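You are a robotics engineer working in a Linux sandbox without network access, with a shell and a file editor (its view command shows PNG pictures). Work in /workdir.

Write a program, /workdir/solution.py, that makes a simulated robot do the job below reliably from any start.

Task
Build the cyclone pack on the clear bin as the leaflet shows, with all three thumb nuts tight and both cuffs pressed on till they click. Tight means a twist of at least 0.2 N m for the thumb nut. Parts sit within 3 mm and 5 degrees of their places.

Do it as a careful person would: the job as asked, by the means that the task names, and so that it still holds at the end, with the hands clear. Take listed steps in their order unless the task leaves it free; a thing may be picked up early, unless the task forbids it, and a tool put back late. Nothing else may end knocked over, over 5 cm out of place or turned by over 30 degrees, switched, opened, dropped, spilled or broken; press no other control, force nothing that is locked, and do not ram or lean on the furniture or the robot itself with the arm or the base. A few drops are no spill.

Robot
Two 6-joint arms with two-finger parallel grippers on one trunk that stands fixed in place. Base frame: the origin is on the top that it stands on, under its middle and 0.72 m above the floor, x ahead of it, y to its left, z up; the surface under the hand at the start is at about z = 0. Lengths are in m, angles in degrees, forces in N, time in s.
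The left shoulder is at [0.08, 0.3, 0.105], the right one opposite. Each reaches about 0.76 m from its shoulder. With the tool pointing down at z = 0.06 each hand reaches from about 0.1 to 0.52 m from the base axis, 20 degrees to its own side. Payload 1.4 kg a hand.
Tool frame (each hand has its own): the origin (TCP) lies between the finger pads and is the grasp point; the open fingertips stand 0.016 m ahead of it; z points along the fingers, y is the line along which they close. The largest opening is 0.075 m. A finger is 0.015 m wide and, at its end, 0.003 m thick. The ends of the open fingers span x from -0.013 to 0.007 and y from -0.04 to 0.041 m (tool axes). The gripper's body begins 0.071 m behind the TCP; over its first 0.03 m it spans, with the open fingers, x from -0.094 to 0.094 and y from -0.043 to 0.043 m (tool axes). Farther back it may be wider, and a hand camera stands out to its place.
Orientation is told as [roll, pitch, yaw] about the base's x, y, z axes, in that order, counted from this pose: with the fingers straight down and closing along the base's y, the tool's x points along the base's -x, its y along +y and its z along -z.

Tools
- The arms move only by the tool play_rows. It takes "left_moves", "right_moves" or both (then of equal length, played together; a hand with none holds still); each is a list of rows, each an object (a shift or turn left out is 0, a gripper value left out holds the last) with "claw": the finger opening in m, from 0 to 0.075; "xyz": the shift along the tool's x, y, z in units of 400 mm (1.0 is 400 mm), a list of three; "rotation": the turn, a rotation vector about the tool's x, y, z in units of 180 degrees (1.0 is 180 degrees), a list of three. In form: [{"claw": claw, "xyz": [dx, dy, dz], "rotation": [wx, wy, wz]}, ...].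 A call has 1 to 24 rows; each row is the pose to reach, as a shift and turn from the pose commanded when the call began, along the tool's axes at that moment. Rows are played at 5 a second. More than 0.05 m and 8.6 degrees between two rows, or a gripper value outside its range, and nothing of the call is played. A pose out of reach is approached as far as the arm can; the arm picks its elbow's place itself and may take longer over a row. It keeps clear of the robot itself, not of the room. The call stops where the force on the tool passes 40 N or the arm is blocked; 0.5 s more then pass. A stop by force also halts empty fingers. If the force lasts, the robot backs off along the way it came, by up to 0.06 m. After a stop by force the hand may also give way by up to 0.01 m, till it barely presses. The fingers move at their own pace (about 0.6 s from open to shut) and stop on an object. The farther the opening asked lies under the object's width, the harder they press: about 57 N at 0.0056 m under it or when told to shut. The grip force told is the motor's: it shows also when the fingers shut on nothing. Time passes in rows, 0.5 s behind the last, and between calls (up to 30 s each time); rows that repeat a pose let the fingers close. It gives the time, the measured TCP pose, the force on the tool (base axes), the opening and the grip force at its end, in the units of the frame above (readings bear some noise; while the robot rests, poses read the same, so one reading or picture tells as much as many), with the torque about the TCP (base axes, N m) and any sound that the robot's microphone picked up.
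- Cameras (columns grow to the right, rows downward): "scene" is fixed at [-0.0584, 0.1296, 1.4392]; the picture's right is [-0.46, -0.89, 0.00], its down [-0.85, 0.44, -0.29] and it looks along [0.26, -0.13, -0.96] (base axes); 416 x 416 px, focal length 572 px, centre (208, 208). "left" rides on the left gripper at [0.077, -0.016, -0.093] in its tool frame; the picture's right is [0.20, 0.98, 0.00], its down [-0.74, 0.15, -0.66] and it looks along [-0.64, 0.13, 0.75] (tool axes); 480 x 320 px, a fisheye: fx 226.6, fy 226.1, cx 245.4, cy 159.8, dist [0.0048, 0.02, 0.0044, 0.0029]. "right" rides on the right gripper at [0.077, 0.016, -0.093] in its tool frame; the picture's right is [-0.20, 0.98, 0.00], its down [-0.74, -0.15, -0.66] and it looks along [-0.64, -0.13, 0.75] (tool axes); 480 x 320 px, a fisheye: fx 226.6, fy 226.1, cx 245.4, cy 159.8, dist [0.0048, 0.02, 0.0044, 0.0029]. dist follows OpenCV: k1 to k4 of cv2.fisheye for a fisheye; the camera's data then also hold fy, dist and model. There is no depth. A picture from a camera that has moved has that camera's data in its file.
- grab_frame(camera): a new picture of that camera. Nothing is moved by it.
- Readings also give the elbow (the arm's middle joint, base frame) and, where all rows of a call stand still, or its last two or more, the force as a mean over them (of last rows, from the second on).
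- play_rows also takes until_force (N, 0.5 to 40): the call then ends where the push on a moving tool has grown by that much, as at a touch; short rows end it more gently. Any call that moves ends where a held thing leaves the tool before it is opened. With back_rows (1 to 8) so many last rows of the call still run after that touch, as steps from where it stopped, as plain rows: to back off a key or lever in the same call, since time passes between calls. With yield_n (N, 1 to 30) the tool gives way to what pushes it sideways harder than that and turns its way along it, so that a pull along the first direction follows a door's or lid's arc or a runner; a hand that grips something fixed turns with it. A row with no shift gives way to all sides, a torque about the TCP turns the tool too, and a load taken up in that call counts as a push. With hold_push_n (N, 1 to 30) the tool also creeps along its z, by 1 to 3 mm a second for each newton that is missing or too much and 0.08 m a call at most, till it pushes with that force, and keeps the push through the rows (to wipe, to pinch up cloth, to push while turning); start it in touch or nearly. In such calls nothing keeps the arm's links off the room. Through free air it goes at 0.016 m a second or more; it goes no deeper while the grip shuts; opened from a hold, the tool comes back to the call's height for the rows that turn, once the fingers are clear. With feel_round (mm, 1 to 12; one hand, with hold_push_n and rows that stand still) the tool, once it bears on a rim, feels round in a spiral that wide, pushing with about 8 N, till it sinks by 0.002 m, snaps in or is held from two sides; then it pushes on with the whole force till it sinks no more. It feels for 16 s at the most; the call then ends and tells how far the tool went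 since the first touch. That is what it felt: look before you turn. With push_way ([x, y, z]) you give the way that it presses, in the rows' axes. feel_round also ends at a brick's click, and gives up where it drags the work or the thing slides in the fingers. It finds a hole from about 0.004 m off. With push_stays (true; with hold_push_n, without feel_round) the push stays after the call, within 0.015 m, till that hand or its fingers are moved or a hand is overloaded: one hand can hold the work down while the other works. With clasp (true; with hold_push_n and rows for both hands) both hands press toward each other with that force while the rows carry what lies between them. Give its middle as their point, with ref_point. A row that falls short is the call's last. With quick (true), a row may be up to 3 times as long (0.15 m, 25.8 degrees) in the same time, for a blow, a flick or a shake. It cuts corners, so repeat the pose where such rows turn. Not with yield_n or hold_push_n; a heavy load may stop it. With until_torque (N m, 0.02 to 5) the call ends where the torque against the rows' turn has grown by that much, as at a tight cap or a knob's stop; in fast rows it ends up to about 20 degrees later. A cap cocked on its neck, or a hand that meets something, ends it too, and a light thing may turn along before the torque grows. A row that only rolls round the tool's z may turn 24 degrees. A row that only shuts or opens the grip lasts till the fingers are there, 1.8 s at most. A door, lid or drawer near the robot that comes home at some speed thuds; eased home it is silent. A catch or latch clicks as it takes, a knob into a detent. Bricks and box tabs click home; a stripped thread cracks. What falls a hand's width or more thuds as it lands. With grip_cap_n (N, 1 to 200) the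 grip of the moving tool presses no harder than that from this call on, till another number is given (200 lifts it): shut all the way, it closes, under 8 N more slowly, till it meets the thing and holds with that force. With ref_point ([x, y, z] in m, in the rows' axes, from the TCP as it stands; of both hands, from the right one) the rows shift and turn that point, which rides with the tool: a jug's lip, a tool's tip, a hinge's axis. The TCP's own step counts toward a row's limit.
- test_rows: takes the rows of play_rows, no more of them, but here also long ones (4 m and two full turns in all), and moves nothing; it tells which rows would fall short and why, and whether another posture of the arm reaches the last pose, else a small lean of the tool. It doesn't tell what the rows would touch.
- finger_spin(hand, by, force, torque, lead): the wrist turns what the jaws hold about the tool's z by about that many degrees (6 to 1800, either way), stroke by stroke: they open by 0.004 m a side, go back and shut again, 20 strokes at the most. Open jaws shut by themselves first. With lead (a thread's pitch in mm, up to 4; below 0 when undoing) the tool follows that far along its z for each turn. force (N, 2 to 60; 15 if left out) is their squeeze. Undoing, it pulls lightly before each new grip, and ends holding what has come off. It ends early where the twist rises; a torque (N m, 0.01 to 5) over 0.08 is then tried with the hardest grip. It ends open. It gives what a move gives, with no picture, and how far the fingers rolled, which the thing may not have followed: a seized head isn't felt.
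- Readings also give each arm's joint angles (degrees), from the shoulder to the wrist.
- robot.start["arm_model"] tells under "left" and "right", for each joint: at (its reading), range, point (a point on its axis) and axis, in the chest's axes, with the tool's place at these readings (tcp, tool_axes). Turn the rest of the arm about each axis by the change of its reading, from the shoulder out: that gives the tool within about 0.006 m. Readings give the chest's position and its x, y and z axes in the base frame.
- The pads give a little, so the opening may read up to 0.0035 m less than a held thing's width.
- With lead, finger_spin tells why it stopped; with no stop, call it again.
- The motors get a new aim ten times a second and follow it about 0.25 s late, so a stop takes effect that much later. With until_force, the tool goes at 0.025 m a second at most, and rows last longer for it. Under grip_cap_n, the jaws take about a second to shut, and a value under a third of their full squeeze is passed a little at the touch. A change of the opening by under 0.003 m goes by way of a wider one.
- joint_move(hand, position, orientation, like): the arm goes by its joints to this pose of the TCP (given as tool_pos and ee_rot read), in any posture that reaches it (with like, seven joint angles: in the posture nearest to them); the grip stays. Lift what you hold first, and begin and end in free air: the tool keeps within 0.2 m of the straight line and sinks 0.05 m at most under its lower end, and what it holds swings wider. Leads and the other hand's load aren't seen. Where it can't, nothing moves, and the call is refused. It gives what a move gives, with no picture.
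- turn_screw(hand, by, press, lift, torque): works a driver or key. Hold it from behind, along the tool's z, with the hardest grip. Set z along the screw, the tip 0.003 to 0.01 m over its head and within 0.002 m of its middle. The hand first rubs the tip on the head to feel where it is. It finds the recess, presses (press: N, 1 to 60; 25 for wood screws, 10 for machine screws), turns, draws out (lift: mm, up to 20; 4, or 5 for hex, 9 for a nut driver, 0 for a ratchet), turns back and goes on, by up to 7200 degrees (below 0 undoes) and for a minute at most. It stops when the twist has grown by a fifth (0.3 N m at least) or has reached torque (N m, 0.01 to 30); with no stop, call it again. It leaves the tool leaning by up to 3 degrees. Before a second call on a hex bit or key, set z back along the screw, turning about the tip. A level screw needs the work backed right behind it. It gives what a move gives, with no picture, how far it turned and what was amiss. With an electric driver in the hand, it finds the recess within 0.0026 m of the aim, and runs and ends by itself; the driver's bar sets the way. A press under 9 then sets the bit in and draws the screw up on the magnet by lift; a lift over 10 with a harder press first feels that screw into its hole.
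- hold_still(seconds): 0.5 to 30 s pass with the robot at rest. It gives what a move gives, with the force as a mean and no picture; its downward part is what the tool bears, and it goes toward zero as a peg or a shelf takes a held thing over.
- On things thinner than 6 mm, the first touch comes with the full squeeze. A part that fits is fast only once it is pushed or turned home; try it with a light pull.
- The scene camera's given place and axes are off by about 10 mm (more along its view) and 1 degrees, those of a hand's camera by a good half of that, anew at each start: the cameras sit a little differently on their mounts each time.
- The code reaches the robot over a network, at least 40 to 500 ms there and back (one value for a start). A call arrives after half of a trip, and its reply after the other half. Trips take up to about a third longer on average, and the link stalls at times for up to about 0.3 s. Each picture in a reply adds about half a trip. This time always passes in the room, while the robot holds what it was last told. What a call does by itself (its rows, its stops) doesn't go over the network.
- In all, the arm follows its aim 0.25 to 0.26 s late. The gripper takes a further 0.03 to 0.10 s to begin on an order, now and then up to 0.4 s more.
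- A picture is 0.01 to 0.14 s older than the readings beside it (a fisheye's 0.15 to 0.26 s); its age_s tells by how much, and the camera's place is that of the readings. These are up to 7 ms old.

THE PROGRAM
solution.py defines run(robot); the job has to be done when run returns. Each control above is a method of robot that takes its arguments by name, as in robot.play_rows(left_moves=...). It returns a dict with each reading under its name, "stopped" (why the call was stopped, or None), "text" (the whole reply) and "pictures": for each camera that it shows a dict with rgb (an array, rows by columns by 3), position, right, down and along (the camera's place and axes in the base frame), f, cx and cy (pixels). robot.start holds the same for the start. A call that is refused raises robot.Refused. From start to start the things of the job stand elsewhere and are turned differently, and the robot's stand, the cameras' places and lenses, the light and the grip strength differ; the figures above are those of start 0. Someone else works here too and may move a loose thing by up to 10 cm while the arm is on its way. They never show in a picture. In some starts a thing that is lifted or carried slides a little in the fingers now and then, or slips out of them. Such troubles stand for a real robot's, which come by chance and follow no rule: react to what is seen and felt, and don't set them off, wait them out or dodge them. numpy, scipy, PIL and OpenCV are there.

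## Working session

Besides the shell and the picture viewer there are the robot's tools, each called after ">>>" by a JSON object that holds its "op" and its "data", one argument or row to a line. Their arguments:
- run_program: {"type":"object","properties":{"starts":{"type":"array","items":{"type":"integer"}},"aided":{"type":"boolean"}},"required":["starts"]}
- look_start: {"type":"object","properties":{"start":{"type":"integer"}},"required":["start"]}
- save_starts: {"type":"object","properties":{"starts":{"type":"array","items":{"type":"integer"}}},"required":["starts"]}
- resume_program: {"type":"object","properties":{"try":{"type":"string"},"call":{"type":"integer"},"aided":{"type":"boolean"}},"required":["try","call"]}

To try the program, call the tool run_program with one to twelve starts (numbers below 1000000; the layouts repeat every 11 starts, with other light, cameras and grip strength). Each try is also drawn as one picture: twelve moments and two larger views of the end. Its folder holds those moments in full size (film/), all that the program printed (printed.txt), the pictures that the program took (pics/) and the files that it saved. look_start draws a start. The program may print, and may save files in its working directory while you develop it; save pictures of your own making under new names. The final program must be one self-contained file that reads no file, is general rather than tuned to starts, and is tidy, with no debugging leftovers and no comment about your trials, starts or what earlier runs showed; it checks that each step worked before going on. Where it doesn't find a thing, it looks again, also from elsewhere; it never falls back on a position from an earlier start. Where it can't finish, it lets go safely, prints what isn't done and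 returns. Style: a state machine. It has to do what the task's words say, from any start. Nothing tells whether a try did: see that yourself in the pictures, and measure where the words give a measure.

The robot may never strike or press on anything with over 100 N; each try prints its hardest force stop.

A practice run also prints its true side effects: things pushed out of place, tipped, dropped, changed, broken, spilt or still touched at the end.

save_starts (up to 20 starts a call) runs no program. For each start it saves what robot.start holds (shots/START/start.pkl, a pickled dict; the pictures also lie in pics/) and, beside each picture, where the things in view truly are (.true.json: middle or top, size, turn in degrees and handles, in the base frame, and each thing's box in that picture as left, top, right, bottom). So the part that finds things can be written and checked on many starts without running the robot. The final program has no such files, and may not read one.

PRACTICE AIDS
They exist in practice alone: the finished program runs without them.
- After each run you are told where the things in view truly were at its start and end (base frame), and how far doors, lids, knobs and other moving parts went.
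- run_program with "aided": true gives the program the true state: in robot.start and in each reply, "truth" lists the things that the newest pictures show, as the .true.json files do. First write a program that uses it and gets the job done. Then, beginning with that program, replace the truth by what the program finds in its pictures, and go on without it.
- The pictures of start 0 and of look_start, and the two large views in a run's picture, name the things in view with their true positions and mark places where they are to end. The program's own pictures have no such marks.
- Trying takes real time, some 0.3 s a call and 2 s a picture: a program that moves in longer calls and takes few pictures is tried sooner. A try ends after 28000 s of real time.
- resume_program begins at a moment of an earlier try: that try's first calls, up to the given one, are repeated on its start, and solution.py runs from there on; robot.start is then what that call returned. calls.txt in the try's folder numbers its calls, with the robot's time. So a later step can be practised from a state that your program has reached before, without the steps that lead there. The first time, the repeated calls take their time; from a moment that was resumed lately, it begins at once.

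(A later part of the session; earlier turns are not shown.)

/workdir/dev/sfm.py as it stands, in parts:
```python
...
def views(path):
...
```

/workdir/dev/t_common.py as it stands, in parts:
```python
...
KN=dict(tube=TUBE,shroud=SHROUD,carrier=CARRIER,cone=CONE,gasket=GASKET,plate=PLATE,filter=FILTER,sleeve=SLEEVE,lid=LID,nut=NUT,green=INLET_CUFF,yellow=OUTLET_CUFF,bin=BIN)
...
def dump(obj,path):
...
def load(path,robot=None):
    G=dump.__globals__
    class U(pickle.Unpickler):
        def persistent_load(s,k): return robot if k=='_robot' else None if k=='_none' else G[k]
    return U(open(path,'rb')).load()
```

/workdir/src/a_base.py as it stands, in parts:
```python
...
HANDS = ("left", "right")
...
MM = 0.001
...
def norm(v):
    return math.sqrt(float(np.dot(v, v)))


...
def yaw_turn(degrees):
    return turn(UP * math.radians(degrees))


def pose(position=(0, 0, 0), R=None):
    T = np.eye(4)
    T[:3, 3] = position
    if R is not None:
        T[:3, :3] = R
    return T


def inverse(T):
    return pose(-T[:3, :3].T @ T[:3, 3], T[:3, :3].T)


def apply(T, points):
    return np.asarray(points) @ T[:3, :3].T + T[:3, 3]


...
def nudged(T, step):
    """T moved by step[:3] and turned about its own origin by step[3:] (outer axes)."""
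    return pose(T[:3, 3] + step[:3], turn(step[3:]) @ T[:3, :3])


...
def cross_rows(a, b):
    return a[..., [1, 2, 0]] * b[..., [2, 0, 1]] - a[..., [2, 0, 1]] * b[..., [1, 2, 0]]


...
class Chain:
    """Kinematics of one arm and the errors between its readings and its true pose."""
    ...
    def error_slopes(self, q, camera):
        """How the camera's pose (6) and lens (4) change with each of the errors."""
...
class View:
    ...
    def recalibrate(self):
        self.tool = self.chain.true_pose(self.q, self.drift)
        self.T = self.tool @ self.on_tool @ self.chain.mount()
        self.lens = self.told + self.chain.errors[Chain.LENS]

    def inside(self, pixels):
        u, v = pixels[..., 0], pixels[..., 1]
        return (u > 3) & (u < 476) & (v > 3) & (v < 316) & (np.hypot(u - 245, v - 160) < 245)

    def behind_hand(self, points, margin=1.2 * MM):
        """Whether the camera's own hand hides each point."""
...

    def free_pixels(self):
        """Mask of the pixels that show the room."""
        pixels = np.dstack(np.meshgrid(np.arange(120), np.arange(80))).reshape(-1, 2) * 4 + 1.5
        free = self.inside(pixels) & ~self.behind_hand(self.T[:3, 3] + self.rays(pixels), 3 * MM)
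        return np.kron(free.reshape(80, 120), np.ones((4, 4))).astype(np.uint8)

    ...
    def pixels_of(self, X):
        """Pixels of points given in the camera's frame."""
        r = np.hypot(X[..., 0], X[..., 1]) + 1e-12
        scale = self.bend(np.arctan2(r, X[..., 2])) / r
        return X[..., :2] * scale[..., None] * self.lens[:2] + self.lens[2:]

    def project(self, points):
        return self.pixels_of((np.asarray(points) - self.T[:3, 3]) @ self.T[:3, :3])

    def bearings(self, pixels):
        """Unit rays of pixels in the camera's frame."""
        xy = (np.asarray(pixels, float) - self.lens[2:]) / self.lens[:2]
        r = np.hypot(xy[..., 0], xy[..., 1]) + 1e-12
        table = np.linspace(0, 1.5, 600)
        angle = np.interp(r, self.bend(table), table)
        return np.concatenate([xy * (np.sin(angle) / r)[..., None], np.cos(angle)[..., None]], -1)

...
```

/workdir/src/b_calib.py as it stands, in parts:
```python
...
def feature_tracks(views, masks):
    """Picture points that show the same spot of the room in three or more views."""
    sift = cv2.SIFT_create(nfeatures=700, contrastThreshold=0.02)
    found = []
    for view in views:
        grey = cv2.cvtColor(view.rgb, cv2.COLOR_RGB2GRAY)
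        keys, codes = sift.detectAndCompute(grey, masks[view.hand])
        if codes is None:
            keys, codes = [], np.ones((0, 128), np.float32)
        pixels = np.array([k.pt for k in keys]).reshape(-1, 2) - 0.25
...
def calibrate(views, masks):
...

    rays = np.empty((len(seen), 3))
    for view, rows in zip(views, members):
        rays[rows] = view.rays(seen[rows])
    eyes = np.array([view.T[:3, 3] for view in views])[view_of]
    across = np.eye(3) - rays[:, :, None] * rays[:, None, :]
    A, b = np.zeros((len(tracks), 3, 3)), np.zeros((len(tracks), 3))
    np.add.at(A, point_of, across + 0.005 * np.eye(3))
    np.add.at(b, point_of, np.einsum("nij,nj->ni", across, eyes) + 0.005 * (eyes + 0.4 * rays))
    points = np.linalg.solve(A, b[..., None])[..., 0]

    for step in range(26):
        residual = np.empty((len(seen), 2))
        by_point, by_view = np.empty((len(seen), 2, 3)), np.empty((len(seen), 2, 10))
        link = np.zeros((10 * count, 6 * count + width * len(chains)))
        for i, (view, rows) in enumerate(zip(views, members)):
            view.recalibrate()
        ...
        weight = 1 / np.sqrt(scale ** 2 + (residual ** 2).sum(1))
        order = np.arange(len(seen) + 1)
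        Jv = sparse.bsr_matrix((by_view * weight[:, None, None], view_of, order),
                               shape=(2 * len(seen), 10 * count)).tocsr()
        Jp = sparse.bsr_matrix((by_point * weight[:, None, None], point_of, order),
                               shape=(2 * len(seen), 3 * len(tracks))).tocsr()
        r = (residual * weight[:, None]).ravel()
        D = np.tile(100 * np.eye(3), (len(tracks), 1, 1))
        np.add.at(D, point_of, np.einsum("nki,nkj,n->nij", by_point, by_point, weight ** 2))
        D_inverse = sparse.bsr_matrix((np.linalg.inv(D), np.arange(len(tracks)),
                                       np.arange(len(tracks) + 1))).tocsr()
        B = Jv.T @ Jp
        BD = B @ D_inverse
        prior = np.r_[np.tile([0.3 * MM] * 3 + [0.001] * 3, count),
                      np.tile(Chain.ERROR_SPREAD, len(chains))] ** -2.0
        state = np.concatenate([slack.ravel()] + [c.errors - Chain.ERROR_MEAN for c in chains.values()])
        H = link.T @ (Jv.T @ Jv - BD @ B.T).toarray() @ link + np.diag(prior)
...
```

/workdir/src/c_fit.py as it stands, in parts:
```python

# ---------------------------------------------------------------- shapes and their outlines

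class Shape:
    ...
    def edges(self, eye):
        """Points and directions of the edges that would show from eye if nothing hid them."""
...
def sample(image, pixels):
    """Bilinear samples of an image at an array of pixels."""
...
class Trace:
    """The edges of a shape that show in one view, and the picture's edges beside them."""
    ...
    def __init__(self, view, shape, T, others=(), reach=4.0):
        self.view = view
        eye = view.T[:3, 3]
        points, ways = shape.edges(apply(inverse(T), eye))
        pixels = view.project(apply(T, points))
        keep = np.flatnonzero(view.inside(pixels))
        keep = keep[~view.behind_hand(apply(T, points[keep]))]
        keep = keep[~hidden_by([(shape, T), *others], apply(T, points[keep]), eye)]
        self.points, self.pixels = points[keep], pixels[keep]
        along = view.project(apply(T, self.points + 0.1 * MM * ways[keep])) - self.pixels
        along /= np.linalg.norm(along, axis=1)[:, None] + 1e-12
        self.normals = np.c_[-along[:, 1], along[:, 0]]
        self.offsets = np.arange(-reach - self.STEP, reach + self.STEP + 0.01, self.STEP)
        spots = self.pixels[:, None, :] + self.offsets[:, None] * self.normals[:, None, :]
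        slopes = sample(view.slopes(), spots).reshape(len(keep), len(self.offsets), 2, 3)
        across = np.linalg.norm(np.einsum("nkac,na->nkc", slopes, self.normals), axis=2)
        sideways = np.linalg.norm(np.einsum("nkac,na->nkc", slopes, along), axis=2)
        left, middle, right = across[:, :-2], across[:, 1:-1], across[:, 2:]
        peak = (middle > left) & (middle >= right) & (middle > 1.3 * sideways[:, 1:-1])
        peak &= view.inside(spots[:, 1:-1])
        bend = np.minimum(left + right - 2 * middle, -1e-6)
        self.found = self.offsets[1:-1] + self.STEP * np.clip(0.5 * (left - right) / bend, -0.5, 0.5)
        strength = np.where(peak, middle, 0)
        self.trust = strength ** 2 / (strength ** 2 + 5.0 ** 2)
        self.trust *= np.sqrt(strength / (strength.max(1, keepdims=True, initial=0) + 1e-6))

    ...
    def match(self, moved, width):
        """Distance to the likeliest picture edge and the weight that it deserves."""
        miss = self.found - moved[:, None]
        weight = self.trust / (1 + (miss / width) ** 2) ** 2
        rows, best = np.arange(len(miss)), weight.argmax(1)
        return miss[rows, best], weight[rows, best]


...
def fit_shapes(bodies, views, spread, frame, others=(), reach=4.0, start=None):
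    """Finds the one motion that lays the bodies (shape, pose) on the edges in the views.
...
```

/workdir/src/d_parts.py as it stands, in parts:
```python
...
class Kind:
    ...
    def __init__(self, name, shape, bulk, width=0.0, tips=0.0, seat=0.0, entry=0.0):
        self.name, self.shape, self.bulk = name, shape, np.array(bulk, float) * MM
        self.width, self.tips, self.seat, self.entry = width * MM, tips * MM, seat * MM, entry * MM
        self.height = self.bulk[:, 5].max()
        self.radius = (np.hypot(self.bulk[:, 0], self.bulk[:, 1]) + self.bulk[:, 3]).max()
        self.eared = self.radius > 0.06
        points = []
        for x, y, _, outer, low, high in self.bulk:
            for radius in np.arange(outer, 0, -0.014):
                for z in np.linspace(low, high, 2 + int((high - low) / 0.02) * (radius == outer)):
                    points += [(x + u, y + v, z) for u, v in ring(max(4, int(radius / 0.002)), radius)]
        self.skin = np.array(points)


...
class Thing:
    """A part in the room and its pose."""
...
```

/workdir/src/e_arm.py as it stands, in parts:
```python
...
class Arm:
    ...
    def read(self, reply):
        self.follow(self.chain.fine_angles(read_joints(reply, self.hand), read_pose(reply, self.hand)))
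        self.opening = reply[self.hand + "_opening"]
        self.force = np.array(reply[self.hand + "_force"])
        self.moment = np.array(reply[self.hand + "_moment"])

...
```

```bash
cd /workdir; cat > src/c_gauge.py <<'E'


# ---------------------------------------------------------------- self-calibration

FINGER_EDGES = np.array([[(6.67, 3.41, 12), (6.93, 7.44, -11.81)], [(6.93, 7.44, -11.81), (6.9, 21.37, -45)],
                         [(-54.67, 2.53, -40), (-11.01, -0.37, 8)]]) * MM


def pixel_slopes(view, points):
    """Pixels of points, and how they change with the point (3) and with the camera's pose and lens (10)."""
    pixels = view.project(points)
    by_point = np.stack([(view.project(points + e) - pixels) * 1e6 for e in np.eye(3) * 1e-6], -1)
    by_view = np.empty((len(points), 2, 10))
    by_view[:, :, :3] = -by_point
    by_view[:, :, 3:6] = cross_rows(by_point, (points - view.T[:3, 3])[:, None, :])
    by_view[:, :, 6:8] = ((pixels - view.lens[2:]) / view.lens[:2])[:, :, None] * np.eye(2)
    by_view[:, :, 8:] = np.eye(2)
    return pixels, by_point, by_view


def gauge_mount(views):
    """Finds how a camera sits on its hand from the outline of the open fingers.

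    Returns what this tells about the arm's errors (information matrix, errors), or None.
    """
    view, chain = views[0], views[0].chain
    light = np.mean([(v.rgb.mean(2) / 180) ** 2.2 for v in views], 0).astype(np.float32)
    half = np.mean([v.opening for v in views]) / 2
    share = np.linspace(0.05, 0.92, 12)[:, None]
    lines = [(edge + [0, half, 0]) * [1, side, 1] for side in (1, -1) for edge in FINGER_EDGES]
    points = np.vstack([a + share * (b - a) for a, b in lines])
    ahead = np.vstack([a + (share + 0.01) * (b - a) for a, b in lines])

    def outline():
        view.recalibrate()
        pixels, _, by_view = pixel_slopes(view, apply(view.tool, points))
        along = (view.project(apply(view.tool, ahead)) - pixels) * np.repeat([1, -1], len(points) // 2)[:, None]
        normals = np.c_[-along[:, 1], along[:, 0]] / np.linalg.norm(along, axis=1)[:, None]
        return pixels, normals, np.einsum("na,nak->nk", normals, by_view)

    _, normals, _ = outline()
    shifts = np.stack(np.meshgrid(*[np.arange(-24, 25, 2) * MM] * 3), -1).reshape(-1, 1, 3)
    pixels = view.pixels_of(apply(inverse(view.T) @ view.tool, points) - shifts)
    soft = cv2.GaussianBlur(np.log(light + 0.05), (0, 0), 2.0)
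    contrast = (sample(soft, pixels + 3 * normals) - sample(soft, pixels - 3 * normals)).mean(1)
    chain.errors[Chain.MOUNT][:3] += shifts[contrast.argmax(), 0]
    for reach in (6, 5, 3, 3, 3, 3):
        pixels, normals, by_view = outline()
        offsets = np.linspace(-reach, reach, 8 * reach + 1)
        rise = np.diff(sample(light, pixels[:, None] + offsets[:, None] * normals[:, None]), axis=1)
        top = np.maximum(rise - 0.5 * rise.max(1, keepdims=True), 1e-9)
        miss = top @ (offsets[1:] - 0.125) / top.sum(1)
        weight = (rise.max(1) > 0.01) / (0.6 ** 2 + miss ** 2)
        J = by_view @ chain.error_slopes(view.q, view.T)
        J[:, :Chain.MOUNT.start] = J[:, Chain.SAG] = J[:, Chain.BASE.start:] = 0
        H, prior = J.T @ (J * weight[:, None]), Chain.ERROR_SPREAD ** -2.0
        chain.errors += np.linalg.solve(H + np.diag(prior),
                                        J.T @ (weight * miss) - prior * (chain.errors - Chain.ERROR_MEAN))
    for each in views:
        each.recalibrate()
    return (H, chain.errors.copy()) if np.mean(np.abs(miss) < 1.0) > 0.7 else None


def feature_tracks(views):
    """Picture points that show the same spot of the room in three or more views."""
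    sift = cv2.SIFT_create(nfeatures=600, contrastThreshold=0.02)
    masks = {view.hand: view for view in views}
    masks = {hand: cv2.erode(view.free_pixels(), np.ones((9, 9), np.uint8)) for hand, view in masks.items()}
    found = []
    for view in views:
        keys, codes = sift.detectAndCompute(cv2.cvtColor(view.rgb, cv2.COLOR_RGB2GRAY), masks[view.hand])
        pixels = np.array([key.pt for key in keys]).reshape(-1, 2) - 0.25
        codes = np.ones((0, 128), np.float32) if codes is None else codes
        keep = ~view.behind_other_arm(view.T[:3, 3] + view.rays(pixels))
        found.append((pixels[keep], np.sqrt(codes / codes.sum(1, keepdims=True))[keep], view.bearings(pixels[keep])))
    parent = {}

    def root(item):
        while parent.setdefault(item, item) != item:
            parent[item] = parent[parent[item]]
            item = parent[item]
        return item

    for i, (_, codes_i, rays_i) in enumerate(found):
        for j, (_, codes_j, rays_j) in enumerate(found[:i]):
            if min(len(codes_i), len(codes_j)) < 20 or views[i].T[:3, 2] @ views[j].T[:3, 2] < 0.1:
                continue
            distance = 2 - 2 * codes_i @ codes_j.T
            rows = np.arange(len(distance))
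            best = distance.argmin(1)
            mutual = distance.argmin(0)[best] == rows
            first = distance[rows, best]
            distance[rows, best] = 9
            a = rows[mutual & (first < 0.6 * distance.min(1))]
            b = best[a]
            if len(a) < 15:
                continue
            _, inlier = cv2.findEssentialMat(rays_i[a, :2] / rays_i[a, 2:], rays_j[b, :2] / rays_j[b, 2:],
                                             np.eye(3), cv2.USAC_FAST, 0.99, 0.006, 200)
            if inlier is not None and inlier.sum() >= 14:
                for x, y in zip(a[inlier[:, 0] > 0], b[inlier[:, 0] > 0]):
                    parent[root((i, x))] = root((j, y))
    groups = {}
    for item in list(parent):
        groups.setdefault(root(item), []).append(item)
    return [[(i, found[i][0][k]) for i, k in group] for group in groups.values()
            if len(group) >= 3 and len({i for i, _ in group}) == len(group)]


class Adjustment:
    """Least-squares fit of both arms' errors to a set of views.

    Besides the errors, each view has a little slack of its own, and each thing its x, y and yaw.
    """

    SLACK = np.r_[[0.4 * MM] * 3, [0.0012] * 3]

    def __init__(self, views, mounts):
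        self.views, self.mounts = views, mounts
        self.chains = {view.hand: view.chain for view in views}
        self.slack = np.zeros((len(views), 6))
        self.spots, self.spot_miss = np.zeros((0, 3)), np.inf

    def solve(self, H, b, things=()):
        """One step, given the normal equations for ten numbers a view and three a thing."""
        count, width = len(self.views), len(Chain.ERROR_MEAN)
        first = {hand: 6 * count + width * k for k, hand in enumerate(self.chains)}
        size = 6 * count + width * len(first)
        link = np.zeros((len(b), size + 3 * len(things)))
        link[10 * count:, size:] = np.eye(3 * len(things))
        for i, view in enumerate(self.views):
            link[10 * i:10 * i + 6, 6 * i:6 * i + 6] = np.eye(6)
            link[10 * i:10 * i + 10, first[view.hand]:first[view.hand] + width] = view.chain.error_slopes(view.q, view.T)
        prior = np.r_[np.tile(self.SLACK, count), np.tile(Chain.ERROR_SPREAD, len(first)),
                      np.tile([0.01, 0.01, 0.1], len(things))] ** -2.0
        state = np.r_[self.slack.ravel(), *[c.errors - Chain.ERROR_MEAN for c in self.chains.values()],
                      np.zeros(3 * len(things))]
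        H, b = link.T @ H @ link + np.diag(prior), link.T @ b - prior * state
        for hand, chain in self.chains.items():
            part, (known, errors) = slice(first[hand], first[hand] + width), self.mounts[hand]
            H[part, part] += known
            b[part] += known @ (errors - chain.errors)
        change = np.linalg.solve(H, b)
        self.slack += change[:6 * count].reshape(count, 6)
        for hand, chain in self.chains.items():
            chain.errors += change[first[hand]:first[hand] + width]
        for view, slack in zip(self.views, self.slack):
            view.recalibrate()
            view.T = nudged(view.T, slack)
        for thing, (x, y, yaw) in zip(things, change[size:].reshape(-1, 3)):
            thing.T = nudged(thing.T, np.array([x, y, 0, 0, 0, yaw]))
        return (link @ change)[:10 * count]

    def match_features(self):
        """Fits the errors to spots that show in several views; returns whether there were enough."""
        tracks = feature_tracks(self.views)
        if len(tracks) < 60:
            return False
        self.view_of = np.array([i for track in tracks for i, _ in track])
        self.spot_of = np.array([k for k, track in enumerate(tracks) for _ in track])
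        self.seen = np.array([pixel for track in tracks for _, pixel in track])
        self.members = [np.flatnonzero(self.view_of == i) for i in range(len(self.views))]
        rays = np.empty((len(self.seen), 3))
        for view, rows in zip(self.views, self.members):
            rays[rows] = view.rays(self.seen[rows])
        eyes = np.array([view.T[:3, 3] for view in self.views])[self.view_of]
        across = np.eye(3) - rays[:, :, None] * rays[:, None, :]
        A, b = np.zeros((len(tracks), 3, 3)), np.zeros((len(tracks), 3))
        np.add.at(A, self.spot_of, across + 0.005 * np.eye(3))
        np.add.at(b, self.spot_of, np.einsum("nij,nj->ni", across, eyes) + 0.005 * (eyes + 0.4 * rays))
        self.spots = np.linalg.solve(A, b[..., None])[..., 0]
        for step in range(26):
            self.step(max(0.5, 20 * 0.8 ** step))
        return np.median(self.spot_miss) < 0.7

    def step(self, scale, things=(), H=0.0, b=0.0):
        """One step on the spots, weighed as if off by scale pixels, and on any further equations."""
        count, spots = len(self.seen), len(self.spots)
        miss, by_point, by_view = np.empty((count, 2)), np.empty((count, 2, 3)), np.empty((count, 2, 10))
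        for view, rows in zip(self.views, self.members):
            pixels, by_point[rows], by_view[rows] = pixel_slopes(view, self.spots[self.spot_of[rows]])
            miss[rows] = self.seen[rows] - pixels
        self.spot_miss = np.linalg.norm(miss, axis=1)
        weight = 1 / np.hypot(scale, self.spot_miss)
        order = np.arange(count + 1)
        Jv = sparse.bsr_matrix((by_view * weight[:, None, None], self.view_of, order),
                               shape=(2 * count, 10 * len(self.views))).tocsr()
        Jp = sparse.bsr_matrix((by_point * weight[:, None, None], self.spot_of, order),
                               shape=(2 * count, 3 * spots)).tocsr()
        r = (miss * weight[:, None]).ravel()
        D = np.tile(100 * np.eye(3), (spots, 1, 1))
        np.add.at(D, self.spot_of, np.einsum("nki,nkj,n->nij", by_point, by_point, weight ** 2))
        self.spot_spread = np.linalg.inv(D)
        spread = sparse.bsr_matrix((self.spot_spread, np.arange(spots), np.arange(spots + 1))).tocsr()
        B = Jv.T @ Jp
        BD = B @ spread
        more = (0, 3 * len(things))
        change = self.solve(H + np.pad((Jv.T @ Jv - BD @ B.T).toarray(), more),
                            b + np.pad(Jv.T @ r - BD @ (Jp.T @ r), more), things)
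        self.spots += (spread @ (Jp.T @ r - B.T @ change)).reshape(-1, 3)

    def match_things(self, things, reach):
        """Fits the errors and the places of things that stand on the table to their edges."""
        bodies = [(thing.kind.shape, thing.T) for thing in things]
        traces = []
        for i, view in enumerate(self.views):
            for k, (shape, T) in enumerate(bodies):
                if view.sees(T[:3, 3], 0.45):
                    trace = Trace(view, shape, T, bodies[:k] + bodies[k + 1:], reach)
                    traces += [(i, k, trace)] * (len(trace.points) >= 6)
            view.gradient = None
        size = 10 * len(self.views) + 3 * len(things)
        for width in (0.6 * reach, 0.4 * reach, 1.2, 0.9, 0.7):
            H, b = np.zeros((size, size)), np.zeros(size)
            for i, k, trace in traces:
                T = things[k].T
                points = apply(T, trace.points)
                pixels, by_point, by_view = pixel_slopes(trace.view, points)
                miss, weight = trace.match(((pixels - trace.pixels) * trace.normals).sum(1), width)
                across = np.einsum("na,nak->nk", trace.normals, by_point)
                spin = cross_rows(points - T[:3, 3], across)[:, 2] * things[k].kind.keyed
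                J = np.c_[np.einsum("na,nak->nk", trace.normals, by_view), across[:, :2], spin]
                weight = weight * min(0.5, 40 / len(miss)) / max(0.6, 0.6 * width) ** 2
                own = np.r_[10 * i:10 * i + 10, 10 * len(self.views) + 3 * k + np.arange(3)]
                H[np.ix_(own, own)] += J.T @ (J * weight[:, None])
                b[own] += J.T @ (weight * miss)
            self.step(0.5, things, H, b)
E
git rm -q --cached src/b_calib.py 2>/dev/null; python3 - <<'E'
import os
s=open('/workdir/src/b_calib.py').read()
k=s.index("# ---------------------------------------------------------------- shapes") if "- shapes" in s else None
print(k)
os.remove('/workdir/src/b_calib.py')
s=open('/workdir/src/a_base.py').read()
s=s.replace('''    def free_pixels(self):''','''    def behind_other_arm(self, points):
        way = points - self.T[:3, 3]
        length = np.linalg.norm(way, axis=1)[:, None]
        centres = self.other_arm[:, :3] - self.T[:3, 3]
        along = np.clip((way / length) @ centres.T, 0, length)
        return ((centres ** 2).sum(1) - 2 * along * ((way / length) @ centres.T) + along ** 2
                < self.other_arm[:, 3] ** 2).any(1)

    def shows(self, points, margin=1.2 * MM):
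        """Whether each point is in the picture and not behind the robot."""
        shown = self.inside(self.project(points))
        shown[shown] = ~(self.behind_hand(points[shown], margin) | self.behind_other_arm(points[shown]))
        return shown

    def sees(self, point, within):
        """Whether the point is near and roughly ahead of the camera."""
        way = point - self.T[:3, 3]
        return norm(way) < within and way @ self.T[:3, 2] > 0.4 * norm(way)

    def free_pixels(self):''')
open('/workdir/src/a_base.py','w').write(s)
s=open('/workdir/src/c_fit.py').read()
s=s.replace("""        keep = np.flatnonzero(view.inside(pixels))
        keep = keep[~view.behind_hand(apply(T, points[keep]))]
""","""        keep = np.flatnonzero(view.shows(apply(T, points)))
""")
open('/workdir/src/c_fit.py','w').write(s)
s=open('/workdir/src/d_parts.py').read()
s=s.replace("        self.eared = self.radius > 0.06\n","        self.eared = self.keyed = self.radius > 0.06\n")
open('/workdir/src/d_parts.py','w').write(s)
E
cat >> dev/dv.py <<'E'
exec(open('/workdir/dev/t_common.py').read())
def survey(n,run='020'):
    arms,V,TR=load(f'/workdir/runs/{run}_start{n}/log.pkl');W=[]
    for t in TR:
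        K=[k for k in KN.values() if k.name==t['name']]
        if K:
            T=pose([*t['centre'][:2],0],yaw_turn(t['yaw']+90));T=T@pose([-0.0111*K[0].eared,0,0])
            if not any(w.kind is K[0] and norm(w.T[:3,3]-T[:3,3])<0.004 for w in W): W.append(Thing(K[0],T))
    return arms,V,W
E
cat > dev/g1.py <<'E'
from dv import *
for n in eval(sys.argv[1]):
    arms,V,W=survey(n);t0=time.time()
    M={h:gauge_mount([v for v in V if v.hand==h]) for h in HANDS}
    print(n,len(W),[(M[h] is not None,(arms[h].chain.errors[6:9]*1e3).round(1),np.degrees(arms[h].chain.errors[9:12]).round(2)) for h in HANDS],round(time.time()-t0,1))
    if None in M.values(): continue
    A=Adjustment(V,M);ok=A.match_features();print('  ',ok,len(A.spots),len(A.seen),np.median(A.spot_miss).round(2),'min/view',min(len(m) for m in A.members),'slack',(A.slack.std(0)*[1e3,1e3,1e3,57,57,57]).round(2),round(time.time()-t0,1))
    print('  ',[(np.degrees(arms[h].chain.errors[:6]).round(1),(arms[h].chain.errors[6:9]*1e3).round(1)) for h in HANDS])
    D=[]
    for t in W:
        vs=sorted([v for v in V if v.sees(t.T[:3,3],0.45)],key=lambda v:norm(v.T[:3,3]-t.T[:3,3]))[:12]
        f=fit_shapes([(t.kind.shape,t.T)],vs,[.01,.01,.01,0,0,0],pose(t.T[:3,3]),[],8);D.append((*t.T[:2,3]*1e3,*f.step[:3]*1e3,f.quality))
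    D=np.array(D);print('   offset mean',D[:,2:].mean(0).round(1),'max',abs(D[:,2:5]).max(0).round(1),'minq',D[:,5].min().round(2))
    for v in V: v.gradient=None
    dump((arms,V,W,A),f'dev/ba{n}.pkl')
E
python3 dev/g1.py "range(11)"
```

```text
None
0 16 [(False, array([ 21. , -24.2,  17.5]), array([0.03, 0.44, 0.08])), (False, array([ -9.8, -25.6, -23.8]), array([ 0.15, -0.23,  0.04]))] 0.9
1 18 [(False, array([12.4, -5.7, 14. ]), array([-0.17,  0.23,  0.11])), (False, array([-23.9, -18.3,  15.5]), array([ 0.28, -0.33,  0.28]))] 0.8
2 16 [(False, array([ 17.4, -23.9,  24. ]), array([0.13, 0.36, 0.06])), (False, array([  2.4, -18.2, -26.8]), array([ 0.08, -0.14, -0.08]))] 0.8
3 16 [(False, array([ 20.8, -14.3,  17.1]), array([ 0.09,  0.41, -0.08])), (False, array([-22.3, -17.7,  -5.8]), array([ 0.14, -0.35, -0.01]))] 0.8
4 16 [(False, array([  5.6, -24.2, -24.6]), array([ 0.21,  0.2 , -0.24])), (False, array([-10.1, -27.8, -21.5]), array([ 0.26, -0.22, -0.02]))] 0.8
5 16 [(False, array([  0.2, -34.8, -10.1]), array([ 0.43,  0.05, -0.15])), (False, array([ -5.3, -23.7, -22.7]), array([ 0.11, -0.09,  0.1 ]))] 0.9
6 16 [(False, array([  1.9, -24.5, -25. ]), array([0.08, 0.24, 0.17])), (False, array([  1.1, -26.8, -25.4]), array([ 0.3 , -0.01,  0.13]))] 0.9
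7 16 [(False, array([  3.5, -35.1, -17.1]), array([ 0.36,  0.12, -0.09])), (False, array([ -7.6, -25.2, -22. ]), array([ 0.18, -0.16,  0.  ]))] 0.8
8 16 [(False, array([  6.1, -24.4, -18.7]), array([ 0.23,  0.15, -0.1 ])), (False, array([ -4.7, -28.2, -20.3]), array([ 0.49, -0.03,  0.11]))] 0.7
9 16 [(False, array([  1.5, -23.6, -25.3]), array([0.07, 0.21, 0.12])), (False, array([-23.4, -21.8,  21.4]), array([-0.01, -0.53,  0.  ]))] 0.8
10 18 [(False, array([  5. , -36.8, -12.3]), array([ 0.41,  0.14, -0.02])), (False, array([  0.5, -24.6, -11.1]), array([ 0.18, -0.07, -0.03]))] 0.7
```

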